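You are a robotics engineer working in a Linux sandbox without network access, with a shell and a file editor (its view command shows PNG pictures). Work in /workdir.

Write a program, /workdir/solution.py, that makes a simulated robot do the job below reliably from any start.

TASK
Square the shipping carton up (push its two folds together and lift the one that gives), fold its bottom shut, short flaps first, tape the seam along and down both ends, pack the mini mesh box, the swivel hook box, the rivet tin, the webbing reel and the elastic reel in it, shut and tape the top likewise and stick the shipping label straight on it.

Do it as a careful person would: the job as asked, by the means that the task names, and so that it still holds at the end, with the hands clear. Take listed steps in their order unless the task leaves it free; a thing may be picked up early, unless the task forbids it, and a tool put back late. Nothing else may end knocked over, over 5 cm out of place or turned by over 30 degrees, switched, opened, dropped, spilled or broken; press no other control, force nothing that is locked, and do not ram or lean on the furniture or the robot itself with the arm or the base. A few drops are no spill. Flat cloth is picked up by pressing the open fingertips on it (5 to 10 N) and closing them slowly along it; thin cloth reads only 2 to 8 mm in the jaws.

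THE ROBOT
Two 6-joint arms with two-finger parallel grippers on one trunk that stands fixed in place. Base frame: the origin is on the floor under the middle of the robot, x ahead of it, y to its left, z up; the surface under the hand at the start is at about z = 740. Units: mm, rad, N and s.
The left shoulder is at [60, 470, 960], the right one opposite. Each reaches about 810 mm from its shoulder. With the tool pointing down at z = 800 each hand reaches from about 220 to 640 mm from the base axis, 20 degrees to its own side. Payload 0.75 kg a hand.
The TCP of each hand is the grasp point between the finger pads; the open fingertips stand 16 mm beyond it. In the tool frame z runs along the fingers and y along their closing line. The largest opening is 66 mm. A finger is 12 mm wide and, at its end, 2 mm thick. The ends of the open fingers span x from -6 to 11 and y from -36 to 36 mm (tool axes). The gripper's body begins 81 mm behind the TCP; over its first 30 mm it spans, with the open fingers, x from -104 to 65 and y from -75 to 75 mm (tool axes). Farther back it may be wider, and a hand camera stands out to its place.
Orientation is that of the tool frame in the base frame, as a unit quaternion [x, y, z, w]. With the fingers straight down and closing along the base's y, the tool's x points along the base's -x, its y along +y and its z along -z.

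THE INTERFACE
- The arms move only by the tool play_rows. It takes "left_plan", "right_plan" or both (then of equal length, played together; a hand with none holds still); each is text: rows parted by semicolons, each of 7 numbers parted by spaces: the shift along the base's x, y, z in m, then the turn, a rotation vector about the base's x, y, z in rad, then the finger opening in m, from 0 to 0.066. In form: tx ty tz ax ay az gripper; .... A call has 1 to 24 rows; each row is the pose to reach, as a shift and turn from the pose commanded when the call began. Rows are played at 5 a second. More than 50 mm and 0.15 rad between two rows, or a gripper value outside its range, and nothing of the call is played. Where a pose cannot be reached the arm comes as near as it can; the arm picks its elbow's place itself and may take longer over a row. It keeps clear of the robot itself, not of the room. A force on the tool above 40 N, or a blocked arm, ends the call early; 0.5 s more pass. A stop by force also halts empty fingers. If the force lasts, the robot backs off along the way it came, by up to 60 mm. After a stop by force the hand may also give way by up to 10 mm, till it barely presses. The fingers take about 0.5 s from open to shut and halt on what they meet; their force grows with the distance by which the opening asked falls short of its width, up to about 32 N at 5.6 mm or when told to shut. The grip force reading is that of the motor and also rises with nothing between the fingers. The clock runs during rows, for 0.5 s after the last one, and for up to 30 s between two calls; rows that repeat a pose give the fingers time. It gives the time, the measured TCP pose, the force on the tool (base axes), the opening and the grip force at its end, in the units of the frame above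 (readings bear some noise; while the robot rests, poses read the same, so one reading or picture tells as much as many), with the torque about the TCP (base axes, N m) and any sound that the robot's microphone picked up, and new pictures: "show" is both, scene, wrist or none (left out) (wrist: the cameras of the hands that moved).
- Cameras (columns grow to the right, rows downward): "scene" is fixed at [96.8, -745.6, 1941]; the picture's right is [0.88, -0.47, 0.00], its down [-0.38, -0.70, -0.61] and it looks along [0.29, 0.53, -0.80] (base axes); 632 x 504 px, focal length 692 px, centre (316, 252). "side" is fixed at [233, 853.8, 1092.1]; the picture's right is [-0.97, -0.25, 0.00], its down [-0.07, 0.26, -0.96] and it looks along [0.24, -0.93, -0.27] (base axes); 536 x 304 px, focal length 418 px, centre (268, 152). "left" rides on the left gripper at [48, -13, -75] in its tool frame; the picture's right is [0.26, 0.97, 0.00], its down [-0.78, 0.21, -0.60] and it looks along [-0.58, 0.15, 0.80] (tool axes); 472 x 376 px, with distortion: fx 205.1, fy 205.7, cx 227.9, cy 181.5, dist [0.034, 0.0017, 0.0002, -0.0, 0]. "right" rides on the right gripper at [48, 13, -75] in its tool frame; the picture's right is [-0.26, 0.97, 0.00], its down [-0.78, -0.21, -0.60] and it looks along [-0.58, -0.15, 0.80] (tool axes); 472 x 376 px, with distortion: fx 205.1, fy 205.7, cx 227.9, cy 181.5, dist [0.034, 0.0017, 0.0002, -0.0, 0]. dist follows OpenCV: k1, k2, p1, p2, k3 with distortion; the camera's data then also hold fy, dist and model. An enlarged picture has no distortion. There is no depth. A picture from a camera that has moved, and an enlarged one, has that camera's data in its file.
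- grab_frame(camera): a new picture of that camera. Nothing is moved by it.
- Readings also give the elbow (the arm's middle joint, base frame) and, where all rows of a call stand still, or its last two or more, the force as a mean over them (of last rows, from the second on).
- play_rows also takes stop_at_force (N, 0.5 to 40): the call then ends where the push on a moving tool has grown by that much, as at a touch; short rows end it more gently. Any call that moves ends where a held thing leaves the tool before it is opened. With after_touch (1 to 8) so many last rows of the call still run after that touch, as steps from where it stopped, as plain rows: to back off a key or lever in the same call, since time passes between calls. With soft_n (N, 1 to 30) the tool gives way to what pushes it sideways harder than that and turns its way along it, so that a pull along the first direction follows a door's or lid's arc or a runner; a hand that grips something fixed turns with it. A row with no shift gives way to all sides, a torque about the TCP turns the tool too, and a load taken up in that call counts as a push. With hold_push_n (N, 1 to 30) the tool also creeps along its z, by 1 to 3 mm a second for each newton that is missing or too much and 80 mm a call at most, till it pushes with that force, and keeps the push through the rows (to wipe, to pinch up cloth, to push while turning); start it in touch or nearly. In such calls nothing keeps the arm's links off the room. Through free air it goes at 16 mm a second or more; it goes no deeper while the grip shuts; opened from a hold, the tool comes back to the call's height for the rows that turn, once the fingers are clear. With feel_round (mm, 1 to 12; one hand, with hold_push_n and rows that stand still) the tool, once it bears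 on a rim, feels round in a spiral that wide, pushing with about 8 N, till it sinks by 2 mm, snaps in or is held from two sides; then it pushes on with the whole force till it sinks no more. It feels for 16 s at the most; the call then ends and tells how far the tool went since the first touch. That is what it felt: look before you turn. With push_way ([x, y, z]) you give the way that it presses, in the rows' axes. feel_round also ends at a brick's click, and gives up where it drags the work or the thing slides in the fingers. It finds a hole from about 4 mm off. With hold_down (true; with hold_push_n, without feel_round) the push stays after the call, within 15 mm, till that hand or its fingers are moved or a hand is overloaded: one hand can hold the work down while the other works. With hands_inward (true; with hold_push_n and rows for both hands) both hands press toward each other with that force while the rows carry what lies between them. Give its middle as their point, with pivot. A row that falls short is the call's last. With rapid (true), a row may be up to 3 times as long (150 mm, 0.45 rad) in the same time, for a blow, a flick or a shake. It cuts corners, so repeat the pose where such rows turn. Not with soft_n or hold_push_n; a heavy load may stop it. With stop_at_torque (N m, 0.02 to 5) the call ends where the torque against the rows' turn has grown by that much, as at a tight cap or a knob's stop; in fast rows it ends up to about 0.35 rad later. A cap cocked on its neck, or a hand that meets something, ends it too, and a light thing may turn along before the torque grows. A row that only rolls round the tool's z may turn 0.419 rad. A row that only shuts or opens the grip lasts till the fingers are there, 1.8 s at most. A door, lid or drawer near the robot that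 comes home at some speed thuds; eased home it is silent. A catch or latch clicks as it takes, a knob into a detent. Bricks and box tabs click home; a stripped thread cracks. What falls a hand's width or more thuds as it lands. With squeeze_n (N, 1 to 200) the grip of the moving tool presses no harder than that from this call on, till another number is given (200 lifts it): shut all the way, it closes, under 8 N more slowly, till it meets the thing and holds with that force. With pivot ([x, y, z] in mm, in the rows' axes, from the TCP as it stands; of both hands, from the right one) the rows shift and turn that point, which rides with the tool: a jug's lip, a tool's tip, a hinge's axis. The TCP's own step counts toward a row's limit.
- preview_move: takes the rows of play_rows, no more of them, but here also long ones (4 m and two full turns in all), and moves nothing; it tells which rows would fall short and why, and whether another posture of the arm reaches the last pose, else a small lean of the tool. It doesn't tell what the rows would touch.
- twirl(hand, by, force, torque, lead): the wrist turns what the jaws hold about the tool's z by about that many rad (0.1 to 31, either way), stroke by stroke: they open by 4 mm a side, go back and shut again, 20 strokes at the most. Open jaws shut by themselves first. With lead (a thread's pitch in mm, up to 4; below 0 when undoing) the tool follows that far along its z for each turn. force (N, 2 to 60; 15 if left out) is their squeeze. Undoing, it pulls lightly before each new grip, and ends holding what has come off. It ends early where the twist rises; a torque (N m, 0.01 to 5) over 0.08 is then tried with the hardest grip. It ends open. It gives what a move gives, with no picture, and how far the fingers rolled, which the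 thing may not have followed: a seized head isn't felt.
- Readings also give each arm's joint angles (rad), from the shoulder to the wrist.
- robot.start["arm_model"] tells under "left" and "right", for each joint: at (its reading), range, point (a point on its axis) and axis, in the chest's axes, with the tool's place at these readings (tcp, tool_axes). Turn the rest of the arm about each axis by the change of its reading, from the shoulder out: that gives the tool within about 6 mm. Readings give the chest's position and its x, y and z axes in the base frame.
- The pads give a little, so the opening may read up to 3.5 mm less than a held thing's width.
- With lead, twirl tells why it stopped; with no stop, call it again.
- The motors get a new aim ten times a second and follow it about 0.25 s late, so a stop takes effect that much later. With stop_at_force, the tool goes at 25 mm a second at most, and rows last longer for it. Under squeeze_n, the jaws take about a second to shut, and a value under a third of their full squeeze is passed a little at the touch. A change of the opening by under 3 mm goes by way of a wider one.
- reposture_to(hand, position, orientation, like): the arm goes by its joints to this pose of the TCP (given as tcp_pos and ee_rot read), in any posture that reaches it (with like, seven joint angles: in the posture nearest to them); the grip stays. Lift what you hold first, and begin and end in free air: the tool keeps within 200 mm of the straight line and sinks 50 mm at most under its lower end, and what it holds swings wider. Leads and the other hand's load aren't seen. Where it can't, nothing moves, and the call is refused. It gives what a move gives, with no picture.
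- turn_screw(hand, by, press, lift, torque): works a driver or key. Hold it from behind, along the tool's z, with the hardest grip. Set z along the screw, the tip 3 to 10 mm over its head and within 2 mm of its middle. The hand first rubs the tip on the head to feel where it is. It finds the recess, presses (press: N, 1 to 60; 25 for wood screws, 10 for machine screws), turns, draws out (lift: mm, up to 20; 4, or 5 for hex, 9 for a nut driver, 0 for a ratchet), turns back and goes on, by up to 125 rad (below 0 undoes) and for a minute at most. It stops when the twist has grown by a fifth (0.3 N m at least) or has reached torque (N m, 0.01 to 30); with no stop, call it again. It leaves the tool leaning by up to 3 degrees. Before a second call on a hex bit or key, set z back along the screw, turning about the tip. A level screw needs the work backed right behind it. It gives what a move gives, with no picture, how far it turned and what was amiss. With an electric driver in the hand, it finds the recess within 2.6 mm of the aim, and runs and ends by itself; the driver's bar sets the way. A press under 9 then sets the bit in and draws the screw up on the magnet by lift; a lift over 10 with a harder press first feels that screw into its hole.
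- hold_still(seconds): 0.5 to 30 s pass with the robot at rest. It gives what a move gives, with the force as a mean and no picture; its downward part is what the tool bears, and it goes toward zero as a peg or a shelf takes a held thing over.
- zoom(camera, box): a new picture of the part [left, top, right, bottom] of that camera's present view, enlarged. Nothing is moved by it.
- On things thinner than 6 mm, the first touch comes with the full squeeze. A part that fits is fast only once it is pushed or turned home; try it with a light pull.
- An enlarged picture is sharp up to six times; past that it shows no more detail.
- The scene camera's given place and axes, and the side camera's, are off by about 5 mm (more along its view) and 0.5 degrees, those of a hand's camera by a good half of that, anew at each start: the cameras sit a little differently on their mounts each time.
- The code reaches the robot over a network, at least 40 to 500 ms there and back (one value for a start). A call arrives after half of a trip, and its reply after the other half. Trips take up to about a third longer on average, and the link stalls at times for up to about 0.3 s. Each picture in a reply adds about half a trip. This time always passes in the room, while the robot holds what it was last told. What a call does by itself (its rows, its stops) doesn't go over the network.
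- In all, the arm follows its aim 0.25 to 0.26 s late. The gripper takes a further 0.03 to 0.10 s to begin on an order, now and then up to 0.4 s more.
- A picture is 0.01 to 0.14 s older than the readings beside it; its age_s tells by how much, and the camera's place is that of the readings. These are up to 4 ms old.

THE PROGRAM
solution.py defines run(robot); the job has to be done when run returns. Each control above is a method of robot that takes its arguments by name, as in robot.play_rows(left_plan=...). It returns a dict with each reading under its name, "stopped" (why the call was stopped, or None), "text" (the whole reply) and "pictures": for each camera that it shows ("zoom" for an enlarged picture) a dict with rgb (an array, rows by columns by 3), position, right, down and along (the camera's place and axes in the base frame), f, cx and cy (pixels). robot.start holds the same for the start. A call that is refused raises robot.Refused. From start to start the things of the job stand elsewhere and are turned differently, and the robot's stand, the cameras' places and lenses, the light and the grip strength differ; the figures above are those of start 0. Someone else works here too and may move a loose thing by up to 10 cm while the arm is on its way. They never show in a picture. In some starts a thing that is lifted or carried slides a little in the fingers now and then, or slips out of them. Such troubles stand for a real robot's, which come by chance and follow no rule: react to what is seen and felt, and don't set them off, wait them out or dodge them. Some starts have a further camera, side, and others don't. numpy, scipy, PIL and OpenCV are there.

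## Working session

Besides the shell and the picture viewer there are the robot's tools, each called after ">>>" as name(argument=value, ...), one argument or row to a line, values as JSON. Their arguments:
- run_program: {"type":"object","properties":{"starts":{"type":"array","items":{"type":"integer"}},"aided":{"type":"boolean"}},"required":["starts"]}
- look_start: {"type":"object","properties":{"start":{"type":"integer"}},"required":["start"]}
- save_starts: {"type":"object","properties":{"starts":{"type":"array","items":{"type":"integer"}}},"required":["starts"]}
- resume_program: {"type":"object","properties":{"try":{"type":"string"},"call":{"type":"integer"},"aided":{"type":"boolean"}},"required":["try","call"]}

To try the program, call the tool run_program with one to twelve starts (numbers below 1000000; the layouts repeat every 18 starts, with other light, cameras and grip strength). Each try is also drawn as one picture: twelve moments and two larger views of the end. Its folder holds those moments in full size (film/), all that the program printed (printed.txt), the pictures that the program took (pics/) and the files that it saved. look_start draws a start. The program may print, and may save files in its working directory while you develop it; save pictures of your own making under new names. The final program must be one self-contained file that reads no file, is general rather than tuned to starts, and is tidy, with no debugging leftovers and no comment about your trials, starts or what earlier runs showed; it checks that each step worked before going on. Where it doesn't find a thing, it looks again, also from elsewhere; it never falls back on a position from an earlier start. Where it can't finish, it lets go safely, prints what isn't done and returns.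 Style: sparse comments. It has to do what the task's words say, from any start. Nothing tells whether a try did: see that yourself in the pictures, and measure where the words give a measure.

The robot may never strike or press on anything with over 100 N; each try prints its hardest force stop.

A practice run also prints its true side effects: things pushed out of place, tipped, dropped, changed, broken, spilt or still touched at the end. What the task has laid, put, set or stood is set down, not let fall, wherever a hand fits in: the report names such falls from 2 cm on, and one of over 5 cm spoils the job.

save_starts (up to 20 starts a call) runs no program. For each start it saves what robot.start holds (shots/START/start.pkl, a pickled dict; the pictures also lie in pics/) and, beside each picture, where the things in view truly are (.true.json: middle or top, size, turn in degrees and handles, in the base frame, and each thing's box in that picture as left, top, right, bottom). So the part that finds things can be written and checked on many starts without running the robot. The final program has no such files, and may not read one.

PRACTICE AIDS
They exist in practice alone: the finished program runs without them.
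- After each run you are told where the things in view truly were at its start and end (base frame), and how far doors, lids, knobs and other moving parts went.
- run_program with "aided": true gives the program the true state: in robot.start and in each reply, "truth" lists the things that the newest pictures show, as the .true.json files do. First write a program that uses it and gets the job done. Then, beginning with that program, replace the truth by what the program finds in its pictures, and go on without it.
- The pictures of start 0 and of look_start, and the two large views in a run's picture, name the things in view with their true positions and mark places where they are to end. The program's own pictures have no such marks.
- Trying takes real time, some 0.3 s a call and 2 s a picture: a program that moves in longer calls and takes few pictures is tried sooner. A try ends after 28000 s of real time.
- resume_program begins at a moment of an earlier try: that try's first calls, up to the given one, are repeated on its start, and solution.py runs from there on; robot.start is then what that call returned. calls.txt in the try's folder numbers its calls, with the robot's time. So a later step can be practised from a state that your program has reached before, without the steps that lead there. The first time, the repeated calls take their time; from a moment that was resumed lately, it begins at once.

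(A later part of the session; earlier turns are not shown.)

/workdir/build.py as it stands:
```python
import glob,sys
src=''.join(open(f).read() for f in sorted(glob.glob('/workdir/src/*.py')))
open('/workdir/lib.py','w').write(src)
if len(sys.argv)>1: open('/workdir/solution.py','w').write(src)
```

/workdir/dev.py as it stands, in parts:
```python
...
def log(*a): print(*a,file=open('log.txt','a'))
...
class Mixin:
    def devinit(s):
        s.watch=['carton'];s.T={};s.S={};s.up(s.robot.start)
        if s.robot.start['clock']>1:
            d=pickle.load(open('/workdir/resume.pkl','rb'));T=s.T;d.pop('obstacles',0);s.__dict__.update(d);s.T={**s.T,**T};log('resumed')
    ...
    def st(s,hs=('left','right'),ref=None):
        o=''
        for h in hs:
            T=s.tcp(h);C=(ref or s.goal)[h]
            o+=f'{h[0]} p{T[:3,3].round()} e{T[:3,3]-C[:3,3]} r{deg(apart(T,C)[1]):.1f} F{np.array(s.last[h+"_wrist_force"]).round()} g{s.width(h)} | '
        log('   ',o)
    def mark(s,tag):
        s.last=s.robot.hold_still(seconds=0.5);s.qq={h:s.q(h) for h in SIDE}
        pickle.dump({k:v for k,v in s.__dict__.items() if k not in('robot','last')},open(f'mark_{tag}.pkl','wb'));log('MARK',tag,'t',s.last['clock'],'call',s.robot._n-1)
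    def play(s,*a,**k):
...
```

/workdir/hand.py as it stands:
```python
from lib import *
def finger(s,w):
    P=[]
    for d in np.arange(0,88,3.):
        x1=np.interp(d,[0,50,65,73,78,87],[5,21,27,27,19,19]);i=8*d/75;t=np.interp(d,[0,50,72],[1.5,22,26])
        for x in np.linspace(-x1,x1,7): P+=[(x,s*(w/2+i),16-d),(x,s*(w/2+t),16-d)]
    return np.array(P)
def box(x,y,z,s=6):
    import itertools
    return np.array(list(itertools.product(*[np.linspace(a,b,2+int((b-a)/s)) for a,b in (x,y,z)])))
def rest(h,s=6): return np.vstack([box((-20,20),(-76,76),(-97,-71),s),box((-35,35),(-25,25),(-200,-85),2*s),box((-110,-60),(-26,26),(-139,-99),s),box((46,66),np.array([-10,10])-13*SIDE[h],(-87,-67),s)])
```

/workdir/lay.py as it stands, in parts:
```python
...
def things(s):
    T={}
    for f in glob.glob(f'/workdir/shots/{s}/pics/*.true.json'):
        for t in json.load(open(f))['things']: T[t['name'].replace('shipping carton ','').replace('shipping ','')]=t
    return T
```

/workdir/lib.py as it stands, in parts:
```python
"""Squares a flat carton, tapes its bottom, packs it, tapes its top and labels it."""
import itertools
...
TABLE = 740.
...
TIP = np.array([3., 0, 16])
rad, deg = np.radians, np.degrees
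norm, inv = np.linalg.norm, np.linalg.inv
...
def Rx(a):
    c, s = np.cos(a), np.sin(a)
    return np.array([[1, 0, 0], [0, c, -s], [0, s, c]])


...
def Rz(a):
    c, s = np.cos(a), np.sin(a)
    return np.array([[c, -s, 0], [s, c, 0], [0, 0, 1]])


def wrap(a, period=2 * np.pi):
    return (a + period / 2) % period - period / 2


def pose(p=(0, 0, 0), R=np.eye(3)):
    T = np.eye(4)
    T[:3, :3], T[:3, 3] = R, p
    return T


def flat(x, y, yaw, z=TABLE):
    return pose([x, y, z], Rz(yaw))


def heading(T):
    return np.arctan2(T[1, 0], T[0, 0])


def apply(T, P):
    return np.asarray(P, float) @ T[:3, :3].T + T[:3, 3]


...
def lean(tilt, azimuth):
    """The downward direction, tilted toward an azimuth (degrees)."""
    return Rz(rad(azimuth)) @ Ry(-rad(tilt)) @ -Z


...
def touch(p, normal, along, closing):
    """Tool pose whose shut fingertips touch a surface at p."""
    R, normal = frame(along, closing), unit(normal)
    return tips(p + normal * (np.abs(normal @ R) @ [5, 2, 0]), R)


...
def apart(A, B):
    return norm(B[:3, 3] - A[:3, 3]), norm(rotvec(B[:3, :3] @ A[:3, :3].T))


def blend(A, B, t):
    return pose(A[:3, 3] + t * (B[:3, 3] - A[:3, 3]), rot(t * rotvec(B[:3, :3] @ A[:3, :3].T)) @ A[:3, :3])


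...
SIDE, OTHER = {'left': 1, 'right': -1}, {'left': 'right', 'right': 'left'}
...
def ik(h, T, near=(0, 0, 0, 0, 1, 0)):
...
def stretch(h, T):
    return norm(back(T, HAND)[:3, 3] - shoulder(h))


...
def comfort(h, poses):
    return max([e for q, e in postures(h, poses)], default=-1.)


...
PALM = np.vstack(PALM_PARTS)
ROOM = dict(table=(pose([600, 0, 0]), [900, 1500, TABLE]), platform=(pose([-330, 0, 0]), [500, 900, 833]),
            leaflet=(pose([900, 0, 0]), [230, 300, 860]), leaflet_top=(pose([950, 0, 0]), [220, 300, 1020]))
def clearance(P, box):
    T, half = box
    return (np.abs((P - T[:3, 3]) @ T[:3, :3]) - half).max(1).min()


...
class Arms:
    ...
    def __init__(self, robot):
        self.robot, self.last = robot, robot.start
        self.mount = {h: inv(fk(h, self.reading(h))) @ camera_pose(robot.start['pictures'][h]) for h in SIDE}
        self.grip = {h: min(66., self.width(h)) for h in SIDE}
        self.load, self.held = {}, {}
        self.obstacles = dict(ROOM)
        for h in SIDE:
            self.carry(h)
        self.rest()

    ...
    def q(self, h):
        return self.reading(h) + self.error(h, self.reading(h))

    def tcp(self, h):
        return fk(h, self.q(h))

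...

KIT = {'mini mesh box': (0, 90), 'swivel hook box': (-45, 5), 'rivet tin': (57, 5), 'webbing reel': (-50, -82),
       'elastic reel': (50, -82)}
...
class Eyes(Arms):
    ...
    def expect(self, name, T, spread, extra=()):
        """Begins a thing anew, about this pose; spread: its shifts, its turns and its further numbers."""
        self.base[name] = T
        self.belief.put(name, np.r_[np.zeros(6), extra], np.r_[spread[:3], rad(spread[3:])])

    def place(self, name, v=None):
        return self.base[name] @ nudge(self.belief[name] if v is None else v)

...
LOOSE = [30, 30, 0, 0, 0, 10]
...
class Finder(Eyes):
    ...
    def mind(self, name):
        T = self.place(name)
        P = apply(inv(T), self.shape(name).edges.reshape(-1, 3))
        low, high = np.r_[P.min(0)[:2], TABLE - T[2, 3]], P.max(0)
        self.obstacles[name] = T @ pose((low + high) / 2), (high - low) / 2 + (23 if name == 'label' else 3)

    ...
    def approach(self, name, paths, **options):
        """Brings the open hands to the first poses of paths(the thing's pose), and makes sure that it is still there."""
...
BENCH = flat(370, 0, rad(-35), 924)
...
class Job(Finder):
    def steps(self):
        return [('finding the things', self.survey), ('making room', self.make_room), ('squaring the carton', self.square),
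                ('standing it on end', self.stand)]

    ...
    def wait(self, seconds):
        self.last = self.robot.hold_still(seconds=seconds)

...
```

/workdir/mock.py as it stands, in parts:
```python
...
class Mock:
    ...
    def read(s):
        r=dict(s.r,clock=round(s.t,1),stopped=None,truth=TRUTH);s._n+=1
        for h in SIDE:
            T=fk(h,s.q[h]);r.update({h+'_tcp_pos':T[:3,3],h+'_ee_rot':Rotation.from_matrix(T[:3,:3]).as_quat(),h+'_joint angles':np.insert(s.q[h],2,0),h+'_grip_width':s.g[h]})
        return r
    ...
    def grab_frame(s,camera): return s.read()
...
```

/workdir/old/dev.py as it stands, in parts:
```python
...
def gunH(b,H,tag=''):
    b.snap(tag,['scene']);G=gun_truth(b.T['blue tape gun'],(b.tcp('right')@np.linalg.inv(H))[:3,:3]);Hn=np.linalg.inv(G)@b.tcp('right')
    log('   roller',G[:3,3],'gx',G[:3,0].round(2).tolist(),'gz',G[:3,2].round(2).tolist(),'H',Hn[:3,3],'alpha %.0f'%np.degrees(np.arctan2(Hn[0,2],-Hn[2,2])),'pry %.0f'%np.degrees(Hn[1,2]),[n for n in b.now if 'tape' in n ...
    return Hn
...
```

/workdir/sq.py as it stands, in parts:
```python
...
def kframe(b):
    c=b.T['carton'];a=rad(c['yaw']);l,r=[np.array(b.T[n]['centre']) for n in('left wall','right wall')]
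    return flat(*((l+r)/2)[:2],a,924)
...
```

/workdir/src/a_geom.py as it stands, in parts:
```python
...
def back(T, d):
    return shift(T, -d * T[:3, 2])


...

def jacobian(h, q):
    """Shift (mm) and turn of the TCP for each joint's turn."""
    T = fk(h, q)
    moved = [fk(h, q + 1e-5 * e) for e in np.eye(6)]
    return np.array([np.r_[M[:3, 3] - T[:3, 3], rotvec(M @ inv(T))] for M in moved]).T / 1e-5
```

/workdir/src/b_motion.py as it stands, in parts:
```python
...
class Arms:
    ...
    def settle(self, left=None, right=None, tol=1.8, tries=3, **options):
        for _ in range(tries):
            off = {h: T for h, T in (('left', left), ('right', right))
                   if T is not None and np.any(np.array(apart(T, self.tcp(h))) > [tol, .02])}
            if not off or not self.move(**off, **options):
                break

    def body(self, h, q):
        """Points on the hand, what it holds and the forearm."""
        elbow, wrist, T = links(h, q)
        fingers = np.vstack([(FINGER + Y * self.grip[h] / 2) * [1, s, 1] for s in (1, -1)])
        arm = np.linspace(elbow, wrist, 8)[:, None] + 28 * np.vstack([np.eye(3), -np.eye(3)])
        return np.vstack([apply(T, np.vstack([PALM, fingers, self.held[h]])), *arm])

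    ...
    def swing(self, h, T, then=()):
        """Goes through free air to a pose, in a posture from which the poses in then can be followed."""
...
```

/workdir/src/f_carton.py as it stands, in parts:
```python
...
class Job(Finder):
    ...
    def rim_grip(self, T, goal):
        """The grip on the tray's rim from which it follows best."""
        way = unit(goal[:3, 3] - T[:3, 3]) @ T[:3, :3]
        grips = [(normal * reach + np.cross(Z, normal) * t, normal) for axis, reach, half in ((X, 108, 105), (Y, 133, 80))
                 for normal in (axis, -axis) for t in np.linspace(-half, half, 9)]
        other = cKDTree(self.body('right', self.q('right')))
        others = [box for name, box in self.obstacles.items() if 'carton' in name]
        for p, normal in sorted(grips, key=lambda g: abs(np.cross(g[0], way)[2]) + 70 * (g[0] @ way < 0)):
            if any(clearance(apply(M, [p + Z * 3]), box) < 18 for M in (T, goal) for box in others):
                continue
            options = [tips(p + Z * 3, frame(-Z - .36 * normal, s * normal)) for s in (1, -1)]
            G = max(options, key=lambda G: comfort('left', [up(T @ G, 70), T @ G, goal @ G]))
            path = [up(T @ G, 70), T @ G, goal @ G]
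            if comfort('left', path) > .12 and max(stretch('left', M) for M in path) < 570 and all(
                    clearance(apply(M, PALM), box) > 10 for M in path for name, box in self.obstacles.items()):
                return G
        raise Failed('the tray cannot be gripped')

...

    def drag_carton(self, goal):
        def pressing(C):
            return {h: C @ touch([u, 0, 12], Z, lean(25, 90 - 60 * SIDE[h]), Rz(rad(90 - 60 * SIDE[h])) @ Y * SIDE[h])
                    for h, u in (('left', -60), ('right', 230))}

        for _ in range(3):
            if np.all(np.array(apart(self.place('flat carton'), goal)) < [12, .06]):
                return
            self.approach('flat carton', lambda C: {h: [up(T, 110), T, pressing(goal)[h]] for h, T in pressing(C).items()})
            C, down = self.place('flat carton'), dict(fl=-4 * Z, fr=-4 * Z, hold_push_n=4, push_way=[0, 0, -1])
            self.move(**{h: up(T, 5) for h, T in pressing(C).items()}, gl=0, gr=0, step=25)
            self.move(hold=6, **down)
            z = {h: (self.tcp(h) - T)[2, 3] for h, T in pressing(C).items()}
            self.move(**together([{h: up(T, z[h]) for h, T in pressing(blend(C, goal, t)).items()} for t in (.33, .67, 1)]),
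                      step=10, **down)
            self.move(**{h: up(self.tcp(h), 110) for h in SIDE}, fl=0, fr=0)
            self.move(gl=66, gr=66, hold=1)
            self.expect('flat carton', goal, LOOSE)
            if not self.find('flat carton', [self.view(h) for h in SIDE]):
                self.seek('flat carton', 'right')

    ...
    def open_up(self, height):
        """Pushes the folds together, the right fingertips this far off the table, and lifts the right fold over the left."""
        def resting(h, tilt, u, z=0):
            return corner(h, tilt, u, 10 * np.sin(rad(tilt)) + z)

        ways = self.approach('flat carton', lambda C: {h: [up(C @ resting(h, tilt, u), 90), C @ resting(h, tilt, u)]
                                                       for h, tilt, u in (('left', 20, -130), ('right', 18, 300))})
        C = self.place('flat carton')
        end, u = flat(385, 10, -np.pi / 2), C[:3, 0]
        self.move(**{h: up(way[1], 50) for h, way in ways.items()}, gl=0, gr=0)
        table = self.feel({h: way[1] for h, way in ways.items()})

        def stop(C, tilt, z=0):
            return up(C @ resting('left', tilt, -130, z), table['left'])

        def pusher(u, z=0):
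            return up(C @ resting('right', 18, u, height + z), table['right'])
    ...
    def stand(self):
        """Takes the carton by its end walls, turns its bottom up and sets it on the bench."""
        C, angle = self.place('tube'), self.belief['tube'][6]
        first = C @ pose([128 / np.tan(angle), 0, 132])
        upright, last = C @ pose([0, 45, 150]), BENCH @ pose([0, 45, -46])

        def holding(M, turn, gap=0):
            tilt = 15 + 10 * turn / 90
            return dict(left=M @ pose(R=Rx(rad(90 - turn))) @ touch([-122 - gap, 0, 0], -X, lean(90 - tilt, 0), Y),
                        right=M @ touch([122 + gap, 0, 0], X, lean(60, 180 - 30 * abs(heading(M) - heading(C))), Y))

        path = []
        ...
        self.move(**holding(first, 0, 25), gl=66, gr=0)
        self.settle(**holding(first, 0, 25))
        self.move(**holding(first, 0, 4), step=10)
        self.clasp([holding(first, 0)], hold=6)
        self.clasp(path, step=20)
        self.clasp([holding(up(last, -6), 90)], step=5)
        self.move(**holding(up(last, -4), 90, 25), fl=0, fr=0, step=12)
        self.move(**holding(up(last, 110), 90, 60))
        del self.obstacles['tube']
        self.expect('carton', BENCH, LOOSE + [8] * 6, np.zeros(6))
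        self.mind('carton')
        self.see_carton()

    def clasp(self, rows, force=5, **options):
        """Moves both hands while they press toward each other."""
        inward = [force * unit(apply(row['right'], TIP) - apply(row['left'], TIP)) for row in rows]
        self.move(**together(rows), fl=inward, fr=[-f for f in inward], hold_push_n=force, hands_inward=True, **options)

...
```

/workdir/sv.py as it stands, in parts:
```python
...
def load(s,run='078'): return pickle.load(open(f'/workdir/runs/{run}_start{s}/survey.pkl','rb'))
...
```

```bash
cd /workdir; cat > dj.py <<'E'
"""dev harness round Job: logs against truth, saves views, marks each step"""
import sys,time,copy
from dev import *
def trace(*a): print(*a,file=open('trace.txt','a'))
def caller():
    f=[x for x in traceback.extract_stack() if x.filename.endswith('lib.py') and x.name not in('go','move','clasp','settle','feel','swing','look','play','view','run')]
    return '%s:%d'%(f[-1].name,f[-1].lineno) if f else '?'
def true_of(s,name):
    T=s.T
    try:
        if name in('kit','tray'):
            if 'picking tray' in T: t=T['picking tray'];return flat(*t['centre'][:2],rad(t['yaw'])),[]
            t=T['mini mesh box'];return flat(*t['centre'][:2],rad(t['yaw']))@pose([0,-90,0]),[]
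        if name=='gun': g=T['blue tape gun'];return pose([*g['centre'][:2],769],Rz(rad(g['yaw'])))@pose([141.5,-50.5,0]),[]
        if name=='label': t=T[name];return pose(t['centre'],Rz(rad(t['yaw']+90))),[]
        if name in KIT: t=T[name];return flat(*t['centre'][:2],rad(t['yaw']),744),[]
        c=T['carton'];C=flat(*c['centre'][:2],rad(c['yaw']))
        if name=='flat carton': return C,[]
        a=s.wall
        if name=='tube': return C,[rad(a)]
        if name=='carton':
            yaw=wrap(rad(c['yaw']+35),np.pi)-rad(35);upright=c['centre'][2]<830;sh=rad(90-a)*(-1 if upright else 1)
            K=flat(*c['centre'][:2],yaw,841 if upright else 924)@pose([85*np.sin(sh),2+85*np.cos(sh),0])
            fl=[T.get(n+(' top flap' if upright else ' bottom flap'),{}).get('now',np.nan) for n in (('right','front','left','back') if upright else ('left','front','right','back'))]
            return K,[sh,*rad(fl),np.pi/2*upright]
    except KeyError: pass
    return None,[]
class DevJob(Mixin,Job):
    CHEAT=();SNAP=()
    def __init__(s,robot):
        s.wall=0;s.at=0;s.kept=[];s.cpu=time.process_time();s.t0=time.time();super().__init__(robot);s.devinit();s.t0=time.time();s.cpu=time.process_time();s.kept=[]
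    def up(s,r):
        super().up(r)
        for n,t in s.now.items():
            if n in('left wall','right wall'): s.wall=t['now']
            if n=='back wall': s.wall=180-t['now']
    def view(s,camera,picture=None):
        if picture is None:
            r=s.robot.grab_frame(camera=camera);s.up(r);picture=r['pictures'][camera]
        v=super().view(camera,picture);v.picture=picture;v.last={k:x for k,x in s.last.items() if k not in('pictures','truth')};return v
    def keep(s,name,views,**k):
        s.kept.append(dict(name=name,views=[(v.camera,v.picture,v.last) for v in views],belief=copy.deepcopy(s.belief),base=dict(s.base),mount=s.mount,true=true_of(s,name),T=dict(s.T),at=caller(),**k))
    def report(s,name,ok,views,what='find'):
        T,e=true_of(s,name);P=s.place(name);v=s.belief[name][6:];o='%s %s %s %s '%(caller(),what,name,'+'.join(v.camera for v in views))+('%.2f'%s.share if ok else 'FAIL %.2f'%s.share);bad=not ok
        if T is not None:
            d=P[:3,3]-T[:3,3];a=deg(wrap(heading(P)-heading(T),np.pi if 'box' in name or name=='tray' else 2*np.pi))*(not name.endswith(('tin','reel')))
            o+=' at%s err%s %.1f'%(T[:2,3].round(),d.round(1),a);bad|=norm(d)>7 or abs(a)>4
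            if len(v): o+=' v%s true%s'%(deg(v).round(),deg(np.array(e)).round());bad|=np.nanmax(np.abs(deg(v-e)))>12
            if bad and name in s.CHEAT:
                s.expect(name,T,[0]*(6+len(v)),np.where(np.isnan(e),v,e));s.mind(name);o+=' CHEAT';ok=True
        log(('!! ' if bad else '   ')+o);return ok
    def fit(s,*a,**k):
        r=super().fit(*a,**k);s.share=np.median(list(r.values()));return r
    def find(s,name,views,*a,**k):
        s.keep(name,views,args=a,kw={n:x for n,x in k.items() if n!='bias'});return s.report(name,super().find(name,views,*a,**k),views)
    def locate(s,name,views,*a,**k):
        s.keep(name,views,args=a,kw=k,locate=1);r=super().locate(name,views,*a,**k);s.report(name,r,views,'locate');return r
    def move(s,*a,**k):
        ok=super().move(*a,**k);c=caller();o='%.1f %s '%(s.last['clock'],c)
        if any(x.name in('swing','look') for x in traceback.extract_stack()): return ok
        want={h:(k[h][-1] if isinstance(k.get(h),list) else k.get(h)) for h in SIDE}
        for h in SIDE:
            if want[h] is not None or k.get('g'+h[0]) is not None or k.get('f'+h[0]) is not None:
                T=s.tcp(h);W=s.goal[h] if want[h] is None else want[h];o+='%s p%s e%s r%.0f F%s g%.0f | '%(h[0],apply(T,TIP).round(),(T-W)[:3,3].round(),deg(apart(T,W)[1]),np.round(s.last[h+'_wrist_force']),s.width(h))
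        if c.split(':')[0] in s.SNAP:
            s.up(s.robot.grab_frame(camera='scene'));o+=s.state()
        trace(o.replace('.]',']').replace('. ',' '));return ok
    def state(s):
        o=''
        for n,t in sorted(s.now.items()):
            if 'flap' in n:
                if abs(t['now'])>1.5 and abs(t['now']-90)>.6: o+=''.join(w[0] for w in n.split()).upper()+'=%.0f '%t['now']
            elif n=='carton': o+='C%s y%.0f t%.0f W=%.0f '%(np.array(t['centre']).astype(int),t['yaw'],t['tilt'],s.wall)
            elif 'tape' in n and 'gun' not in n: o+='<%s> '%n
        return o
    def mark(s,tag):
        pickle.dump(s.kept,open('views_%s.pkl'%tag,'wb'));s.kept=[]
        s.wait(.5);s.qq={h:s.q(h) for h in SIDE}
        pickle.dump({k:v for k,v in s.__dict__.items() if k not in('robot','last')},open(f'mark_{tag}.pkl','wb'))
        log('MARK',tag,'t',s.last['clock'],'real %.0f cpu %.0f'%(time.time()-s.t0,time.process_time()-s.cpu),s.state())
def runner(upto=99,cls=DevJob,**options):
    def run(robot):
        for k,v in options.items(): setattr(cls,k,v)
        s=cls(robot);steps=s.steps()
        try:
            while s.at<min(upto,len(steps)):
                steps[s.at][1]();s.at+=1;s.mark(s.at)
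        except Exception:
            log(' / '.join(l.strip().replace('File "/workdir/','') for l in traceback.format_exc().split('\n')[3:] if 'File' in l or l[:1]!=' ')[-700:]);pickle.dump(s.kept,open('views_x.pkl','wb'))
    return run
E
cat > solution.py <<'E'
import sys
sys.path.insert(0,'/workdir')
from dj import *
run=runner(CHEAT=('tube','carton'),SNAP=('open_up','stand'))
E
cat > lg.sh <<'E'
#!/bin/bash
# lg.sh run [grep-pattern] [file]
cd /workdir; for d in runs/$1*; do echo "== $d"; grep -E "${2:-.}" $d/${3:-log}.txt | sed -E 's/\. / /g; s/\.\]/]/g; s/\[ +/[/g; s/ +/ /g' | cut -c1-${W:-400} | tail -${N:-80}; done
E
chmod +x lg.sh; cat > dry.py <<'E'
"""dry run of the job on an ideal robot with things at their true places: python3 dry.py starts..."""
import sys,os,pickle
os.environ['NOBUILD']='1';os.system('python3 /workdir/build.py')
import mock,lay
from lib import *
import lib,traceback
GUN={0:(421,-444,-5),9:(434,-308,16),12:(410,-294,0),3:(455,-468,28),5:(356,-420,-26)}
class Dry(Job):
    def sight_fingers(s,*a): pass
    def view(s,c,p=None): return None
    def locate(s,*a,**k): return True
    def width(s,h): return s.fake.get(h,super().width(h))
    fake={}
    def find(s,name,views,*a,**k):
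        if name in s.first: s.expect(name,s.first.pop(name),LOOSE)
        s.mind(name);return True
    def feel(s,poses,depth=7): super().feel(poses,depth);return {h:0 for h in poses}
def warn(s,w):
    w={k:round(v) for k,v in w.items() if v<(8 if 'low' in k else 18)}
    if w:
        f=[x for x in traceback.extract_stack() if x.filename.endswith('lib.py') and x.name not in('go','move','clasp','settle','feel','play')]
        print('  !',*['%s:%d'%(x.name,x.lineno) for x in f[-2:]],w)
mock.Mock.warn=warn;mock.TRUTH=[]
def dry(S,cls=Dry,only=None):
    T=lay.things(S);st=pickle.load(open(f'/workdir/shots/{S}/start.pkl','rb'));r=mock.Mock(st);b=cls(r);F=lambda t,z=TABLE:flat(*t['centre'][:2],rad(t['yaw']),z)
    g=GUN.get(S,list(GUN.values())[S%5])
    b.first={'kit':F(T['mini mesh box'])@pose([0,-90,0]),'flat carton':F(T['carton']),'label':F(T['label'],815)@pose(R=Rz(np.pi/2)),'gun':flat(*g[:2],rad(g[2]),769)@pose([141.5,-50.5,0])}
    for what,step in b.steps():
        try: step()
        except Failed as e: print(S,what,'FAILED',e,[x.lineno for x in traceback.extract_tb(e.__traceback__)]);break
    print(S,'t',round(r.t),'calls',r._n,'tray',(b.place('kit')-b.home['kit'])[:2,3].round())
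if __name__=='__main__':
    for S in sys.argv[1:]: dry(int(S))
E
time python3 dry.py 0 1 3 5 9 10 12 16 17
```

```text
  ! make_room:998 slide:1026 {'llow': 6}
  ! make_room:999 drag_carton:1049 {'rease': 18}
  ! square:1059 open_up:1075 {'llow': 5, 'rlow': 8}
  ! square:1059 open_up:1091 {'llow': 6}
  ! square:1059 open_up:1096 {'llow': 0}
  ! square:1059 open_up:1103 {'llow': -3}
  ! square:1059 open_up:1104 {'llow': -34}
  ! square:1059 open_up:1109 {'llow': -34}
  ! square:1059 open_up:1110 {'llow': -22}
  ! stand:1143 swing:440 {'lease': -30}
  ! stand:1150 {'lplat': 17, 'rease': 1}
0 standing it on end FAILED the right hand cannot reach [555. -83. 993.] [29, 1151, 362]
0 t 211 calls 86 tray [-19. 125.]
  ! make_room:998 slide:1026 {'llow': 6}
  ! square:1059 open_up:1075 {'llow': 5, 'rlow': 8}
  ! square:1059 open_up:1091 {'llow': 7}
  ! square:1059 open_up:1096 {'llow': -1}
  ! square:1059 open_up:1103 {'llow': -3}
  ! square:1059 open_up:1104 {'llow': -34}
  ! square:1059 open_up:1109 {'llow': -34}
  ! square:1059 open_up:1110 {'llow': -22}
  ! stand:1143 swing:440 {'lease': -30}
  ! stand:1150 {'lplat': 17, 'rease': 1}
1 standing it on end FAILED the right hand cannot reach [555. -83. 993.] [29, 1151, 362]
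1 t 209 calls 87 tray [-155.   87.]
  ! make_room:998 slide:1026 {'llow': 6}
3 making room FAILED the right hand cannot reach [ 361. -208.  877.] [29, 999, 1044, 930, 437]
3 t 101 calls 46 tray [-155.   58.]
  ! make_room:998 slide:1026 {'llow': 6}
  ! make_room:999 drag_carton:1046 {'rease': 17}
  ! make_room:999 drag_carton:1047 {'rease': 17}
  ! make_room:999 drag_carton:1049 {'lease': 16, 'rease': 13}
  ! square:1059 open_up:1075 {'llow': 5, 'rlow': 8}
  ! square:1059 open_up:1091 {'llow': 6}
  ! square:1059 open_up:1096 {'llow': 0}
  ! square:1059 open_up:1103 {'llow': -3}
  ! square:1059 open_up:1104 {'llow': -34}
  ! square:1059 open_up:1109 {'llow': -34}
  ! square:1059 open_up:1110 {'llow': -22}
  ! stand:1143 swing:440 {'lease': -30}
  ! stand:1150 {'lplat': 17, 'rease': 1}
5 standing it on end FAILED the right hand cannot reach [555. -83. 993.] [29, 1151, 362]
5 t 211 calls 86 tray [-68. 125.]
  ! make_room:998 slide:1026 {'llow': 6}
  ! square:1059 open_up:1075 {'llow': 5, 'rlow': 8}
  ! square:1059 open_up:1091 {'llow': 7}
  ! square:1059 open_up:1096 {'llow': -1}
  ! square:1059 open_up:1103 {'llow': -3}
  ! square:1059 open_up:1104 {'llow': -34}
  ! square:1059 open_up:1109 {'llow': -34}
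  ! square:1059 open_up:1110 {'llow': -22}
  ! stand:1143 swing:440 {'lease': -30}
  ! stand:1150 {'lplat': 17, 'rease': 1}
9 standing it on end FAILED the right hand cannot reach [555. -83. 993.] [29, 1151, 362]
9 t 210 calls 86 tray [ 0. 87.]
  ! make_room:998 slide:1026 {'llow': 6}
10 making room FAILED the right hand cannot reach [ 331. -130.  877.] [29, 999, 1044, 930, 437]
10 t 103 calls 46 tray [-68.  48.]
  ! make_room:998 slide:1026 {'llow': 5}
12 making room FAILED the left hand cannot reach [378. 204. 880.] [29, 999, 1044, 930, 437]
12 t 97 calls 45 tray [-165.   38.]
  ! make_room:998 slide:1026 {'llow': 6}
  ! square:1059 open_up:1075 {'llow': 5, 'rlow': 8}
  ! square:1059 open_up:1091 {'llow': 7}
  ! square:1059 open_up:1096 {'llow': -1}
  ! square:1059 open_up:1103 {'llow': -3}
  ! square:1059 open_up:1104 {'llow': -34}
  ! square:1059 open_up:1109 {'llow': -34}
  ! square:1059 open_up:1110 {'llow': -22}
  ! stand:1143 swing:440 {'lease': -30}
  ! stand:1150 {'lplat': 17, 'rease': 1}
16 standing it on end FAILED the right hand cannot reach [555. -83. 993.] [29, 1151, 362]
16 t 209 calls 86 tray [  0. 192.]
  ! make_room:998 slide:1026 {'llow': 6}
  ! square:1059 open_up:1075 {'llow': 5, 'rlow': 8}
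  ! square:1059 open_up:1091 {'llow': 7}
  ! square:1059 open_up:1096 {'llow': -1}
  ! square:1059 open_up:1103 {'llow': -3}
  ! square:1059 open_up:1104 {'llow': -34}
  ! square:1059 open_up:1109 {'llow': -34}
  ! square:1059 open_up:1110 {'llow': -22}
  ! stand:1143 swing:440 {'lease': -30}
  ! stand:1150 {'lplat': 17, 'rease': 1}
17 standing it on end FAILED the right hand cannot reach [555. -83. 993.] [29, 1151, 362]
17 t 215 calls 87 tray [  0. 144.]
real	0m19.533s
user	0m19.553s
sys	0m0.076s
```

```bash
cd /workdir; python3 - <<'E'
from lib import *
np.set_printoptions(precision=1,suppress=True,linewidth=200)
C=flat(385,-20,-np.pi/2);first=C@pose([0,0,132]);upright,last=C@pose([0,45,150]),BENCH@pose([0,45,-46])
for tilt in (45,55,60):
 for a0,a1 in ((180,150),(180,135),(165,135),(195,150),(195,135)):
  for k in (1,-1):
    H=lambda M,t,gap=0:M@touch([122+gap,0,0],X,lean(tilt,a0+(a1-a0)*t),k*Y)
    P=[H(up(first,70),0,60),H(first,0,25),H(first,0),H(upright,0)]+[H(blend(upright,up(last,12),t),t) for t in (.25,.5,.75,1)]+[H(last,1,25),H(up(last,110),1,50)]
    print(tilt,a0,a1,k,round(comfort('right',P),2),round(max(stretch('right',T) for T in P)),ik('right',P[0]).round(1),ik('right',P[-2]).round(1))
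for t1 in (20,25,30):
    H=lambda M,turn,gap=0:M@pose(R=Rx(rad(90-turn)))@touch([-122-gap,0,0],-X,lean(90-15-(t1-15)*turn/90,0),Y)
    P=[H(up(first,70),0,60),H(first,0,25),H(first,0),H(up(first,70),45),H(upright,90)]+[H(blend(upright,up(last,12),t),90) for t in (.25,.5,.75,1)]+[H(last,90,25),H(up(last,110),90,50)]
    print(t1,[round(comfort('left',P[:n]),2) for n in (5,9,10,11)],[round(clearance(apply(T,PALM),ROOM['platform'])) for T in P])
E
```

```text
45 180 150 1 -1.0 634 [0.3 0.1 2.  1.  1.  1.3] [0.5 1.1 0.5 0.8 1.5 1.2]
45 180 150 -1 -1.0 633 [ 0.3  0.1  2.   0.9  1.  -1.8] [ 0.5  1.1  0.5  0.8  1.5 -1.9]
45 180 135 1 0.16 596 [0.3 0.1 2.  1.  1.  1.3] [0.5 0.9 1.  0.8 1.2 1. ]
45 180 135 -1 0.18 595 [ 0.3  0.1  2.   0.9  1.  -1.8] [ 0.5  0.9  1.   0.8  1.1 -2.1]
45 165 135 1 0.16 596 [ 0.4 -0.   2.2  1.   0.7  1.3] [0.5 0.9 1.  0.8 1.2 1. ]
45 165 135 -1 0.18 595 [ 0.4 -0.   2.2  1.   0.7 -1.8] [ 0.5  0.9  1.   0.8  1.1 -2.1]
45 195 150 1 -1.0 634 [0.3 0.2 1.9 0.9 1.2 1.4] [0.5 1.1 0.5 0.8 1.5 1.2]
45 195 150 -1 -1.0 633 [ 0.3  0.2  1.9  0.9  1.2 -1.7] [ 0.5  1.1  0.5  0.8  1.5 -1.9]
45 195 135 1 0.16 596 [0.3 0.2 1.9 0.9 1.2 1.4] [0.5 0.9 1.  0.8 1.2 1. ]
45 195 135 -1 0.18 595 [ 0.3  0.2  1.9  0.9  1.2 -1.7] [ 0.5  0.9  1.   0.8  1.1 -2.1]
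55 180 150 1 -1.0 626 [0.3 0.1 2.1 1.2 1.  1.1] [0.5 1.1 0.6 1.  1.5 1.2]
55 180 150 -1 -1.0 625 [ 0.3  0.1  2.1  1.2  1.  -2. ] [ 0.5  1.1  0.6  1.   1.5 -2. ]
55 180 135 1 0.34 582 [0.3 0.1 2.1 1.2 1.  1.1] [0.5 0.9 1.1 1.  1.1 0.9]
55 180 135 -1 0.36 581 [ 0.3  0.1  2.1  1.2  1.  -2. ] [ 0.5  0.9  1.1  1.   1.1 -2.2]
55 165 135 1 0.34 582 [0.3 0.  2.3 1.4 0.8 1. ] [0.5 0.9 1.1 1.  1.1 0.9]
55 165 135 -1 0.36 581 [ 0.3  0.   2.2  1.4  0.8 -2.1] [ 0.5  0.9  1.1  1.   1.1 -2.2]
55 195 150 1 -1.0 626 [0.2 0.3 1.9 1.  1.3 1.2] [0.5 1.1 0.6 1.  1.5 1.2]
55 195 150 -1 -1.0 625 [ 0.3  0.3  1.9  1.   1.3 -1.9] [ 0.5  1.1  0.6  1.   1.5 -2. ]
55 195 135 1 0.34 582 [0.2 0.3 1.9 1.  1.3 1.2] [0.5 0.9 1.1 1.  1.1 0.9]
55 195 135 -1 0.36 581 [ 0.3  0.3  1.9  1.   1.3 -1.9] [ 0.5  0.9  1.1  1.   1.1 -2.2]
60 180 150 1 -1.0 622 [0.2 0.2 2.1 1.3 1.1 1. ] [0.4 1.1 0.6 1.1 1.5 1.2]
60 180 150 -1 -1.0 621 [ 0.2  0.2  2.1  1.3  1.1 -2.1] [ 0.4  1.1  0.6  1.1  1.5 -2. ]
60 180 135 1 0.33 575 [0.2 0.2 2.1 1.3 1.1 1. ] [0.4 0.9 1.1 1.2 1.1 0.9]
60 180 135 -1 0.34 574 [ 0.2  0.2  2.1  1.3  1.1 -2.1] [ 0.5  0.9  1.1  1.2  1.1 -2.3]
60 165 135 1 0.33 575 [0.3 0.  2.3 1.5 0.8 0.8] [0.4 0.9 1.1 1.2 1.1 0.9]
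60 165 135 -1 0.34 574 [ 0.3  0.   2.3  1.5  0.8 -2.3] [ 0.5  0.9  1.1  1.2  1.1 -2.3]
60 195 150 1 -1.0 622 [0.2 0.3 1.9 1.1 1.3 1.1] [0.4 1.1 0.6 1.1 1.5 1.2]
60 195 150 -1 -1.0 621 [ 0.2  0.3  1.9  1.1  1.3 -2. ] [ 0.4  1.1  0.6  1.1  1.5 -2. ]
60 195 135 1 0.33 575 [0.2 0.3 1.9 1.1 1.3 1.1] [0.4 0.9 1.1 1.2 1.1 0.9]
60 195 135 -1 0.34 574 [ 0.2  0.3  1.9  1.1  1.3 -2. ] [ 0.5  0.9  1.1  1.2  1.1 -2.3]
20 [np.float64(0.41), np.float64(0.41), np.float64(0.41), np.float64(0.41)] [83, 66, 66, 122, 184, 122, 78, 57, 30, 14, 124]
25 [np.float64(0.41), np.float64(0.41), np.float64(0.41), np.float64(0.41)] [83, 66, 66, 119, 184, 122, 78, 56, 35, 23, 133]
30 [np.float64(0.41), np.float64(0.31), np.float64(0.31), np.float64(0.31)] [83, 66, 66, 116, 184, 123, 86, 55, 44, 32, 142]
```

```bash
cd /workdir; python3 - <<'E'
p='src/f_carton.py';s=open(p).read()
s=s.replace("end, u = flat(385, 10, -np.pi / 2), C[:3, 0]","end, u = flat(385, -40, -np.pi / 2), C[:3, 0]")
a=s.index("        first = C @ pose([128");b=s.index("        del self.obstacles['tube']")
s=s[:a]+'''        first = C @ pose([104 / np.tan(angle), 0, 108])
        upright, last = C @ pose([0, 21, 150]), BENCH @ pose([0, 21, -46])

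        def holding(M, turn, gap=0):
            poses = dict(left=M @ pose(R=Rx(rad(90 - turn))) @ touch(-122 * X, -X, lean(75 - turn / 6, 0), Y),
                         right=M @ touch(122 * X, X, lean(60, 180 - 35 * (heading(M) - heading(C))), Y))
            return {h: back(T, gap) for h, T in poses.items()}

        path = []
        for turn in range(0, 91, 15):
            M = blend(first, upright, turn / 90)
            M[2, 3] = TABLE + 136 * np.sin(rad(turn)) + 108 * np.cos(rad(turn)) + 15
            path.append(holding(M, turn))
        path += [holding(blend(upright, up(last, 12), t), 90) for t in (.25, .5, .75, 1)]
        for h in SIDE:
            self.swing(h, holding(up(first, 90), 0, 45)[h], [holding(first, 0, 22)[h]] + [row[h] for row in path])
        self.move(**holding(first, 0, 22), gl=66, gr=0)
        self.settle(**holding(first, 0, 22))
        self.move(**holding(first, 0, 4), step=10)
        self.clasp([holding(first, 0)], hold=6)
        self.clasp(path, step=20)
        self.clasp([holding(up(last, -6), 90)], step=5)
        self.move(**holding(up(last, -4), 90, 25), fl=0, fr=0, step=12)
        self.move(**holding(up(last, 50), 90, 70))
'''+s[b:]
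a=s.index("    def drag_carton");b=s.index("            self.move(**{h: up(self.tcp(h), 110)")
s=s[:a]+'''    def drag_carton(self, goal):
        def paths(C):
            stops = [up(C, 110)] + [blend(C, goal, t) for t in (0, .33, .67, 1)] + [up(goal, 110)]
            return {h: easiest(h, [[M @ touch([u, 0, 12], Z, lean(tilt, 90 - 60 * SIDE[h]), SIDE[h] * Y) for M in stops]
                                   for tilt in (10, 20, 0, 30)]) for h, u in (('left', -60), ('right', 230))}

        for _ in range(3):
            if np.all(np.array(apart(self.place('flat carton'), goal)) < [12, .06]):
                return
            ways, down = self.approach('flat carton', paths), dict(fl=-4 * Z, fr=-4 * Z, hold_push_n=4, push_way=[0, 0, -1])
            self.move(**{h: up(way[1], 5) for h, way in ways.items()}, gl=0, gr=0, step=25)
            self.move(hold=6, **down)
            self.move(**{h: [up(T, (self.tcp(h) - way[1])[2, 3]) for T in way[2:5]] for h, way in ways.items()}, step=10, **down)
'''+s[b:]
s=s.replace("""        other = cKDTree(self.body('right', self.q('right')))
""","")
open(p,'w').write(s)
p='src/a_geom.py';s=open(p).read()
s=s.replace('''def jacobian(h, q):''','''def easiest(h, paths):
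    """The first of these paths that the arm follows with ease, or else the least awkward one."""
    return max(paths, key=lambda path: min(comfort(h, path), .25) - max(0, max(stretch(h, T) for T in path) - 565) / 100)


def jacobian(h, q):''')
open(p,'w').write(s)
E
sed -i "s/if v<(8 if 'low' in k else 18)/if v<(-40 if 'low' in k else 18)/" dry.py; python3 dry.py $(seq 0 17)
```

```text
  ! stand:1145 swing:445 {'lease': -30}
  ! look:885 swing:445 {'lease': -30}
0 t 215 calls 90 tray [-19. 125.]
  ! stand:1145 swing:445 {'lease': -30}
  ! look:885 swing:445 {'lease': -30}
1 t 212 calls 90 tray [-155.   87.]
  ! stand:1145 swing:445 {'lease': -30}
  ! look:885 swing:445 {'lease': -30}
2 t 210 calls 89 tray [-68.  87.]
  ! make_room:1004 drag_carton:1052 {'lease': 5}
  ! make_room:1004 drag_carton:1053 {'lease': 10}
  ! stand:1145 swing:445 {'lease': -30}
  ! look:885 swing:445 {'lease': -30}
3 t 214 calls 90 tray [-155.   58.]
  ! stand:1145 swing:445 {'lease': -30}
  ! look:885 swing:445 {'lease': -30}
4 t 213 calls 89 tray [-106.   87.]
  ! stand:1145 swing:445 {'lease': -30}
  ! look:885 swing:445 {'lease': -30}
5 t 214 calls 89 tray [-68. 125.]
  ! stand:1145 swing:445 {'lease': -30}
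  ! look:885 swing:445 {'lease': -30}
6 t 211 calls 90 tray [-68.  67.]
  ! stand:1145 swing:445 {'lease': -30}
  ! look:885 swing:445 {'lease': -30}
7 t 215 calls 90 tray [ 0. 67.]
  ! stand:1145 swing:445 {'lease': -30}
  ! look:885 swing:445 {'lease': -30}
8 t 215 calls 91 tray [-77.  19.]
  ! stand:1145 swing:445 {'lease': -30}
  ! look:885 swing:445 {'lease': -30}
9 t 213 calls 89 tray [ 0. 87.]
  ! stand:1145 swing:445 {'lease': -30}
  ! look:885 swing:445 {'lease': -30}
10 t 217 calls 90 tray [-68.  48.]
  ! stand:1145 swing:445 {'lease': -30}
  ! look:885 swing:445 {'lease': -30}
11 t 220 calls 91 tray [-155.   87.]
  ! stand:1145 swing:445 {'lease': -30}
  ! look:885 swing:445 {'lease': -30}
12 t 213 calls 90 tray [-165.   38.]
  ! stand:1145 swing:445 {'lease': -30}
  ! look:885 swing:445 {'lease': -30}
13 t 189 calls 77 tray [0. 0.]
  ! stand:1145 swing:445 {'lease': -30}
  ! look:885 swing:445 {'lease': -30}
14 t 214 calls 90 tray [-97.  58.]
  ! stand:1145 swing:445 {'lease': -30}
  ! look:885 swing:445 {'lease': -30}
15 t 188 calls 77 tray [0. 0.]
  ! stand:1145 swing:445 {'lease': -30}
  ! look:885 swing:445 {'lease': -30}
16 t 212 calls 89 tray [  0. 192.]
  ! stand:1145 swing:445 {'lease': -30}
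  ! look:885 swing:445 {'lease': -30}
17 t 220 calls 91 tray [  0. 144.]
```

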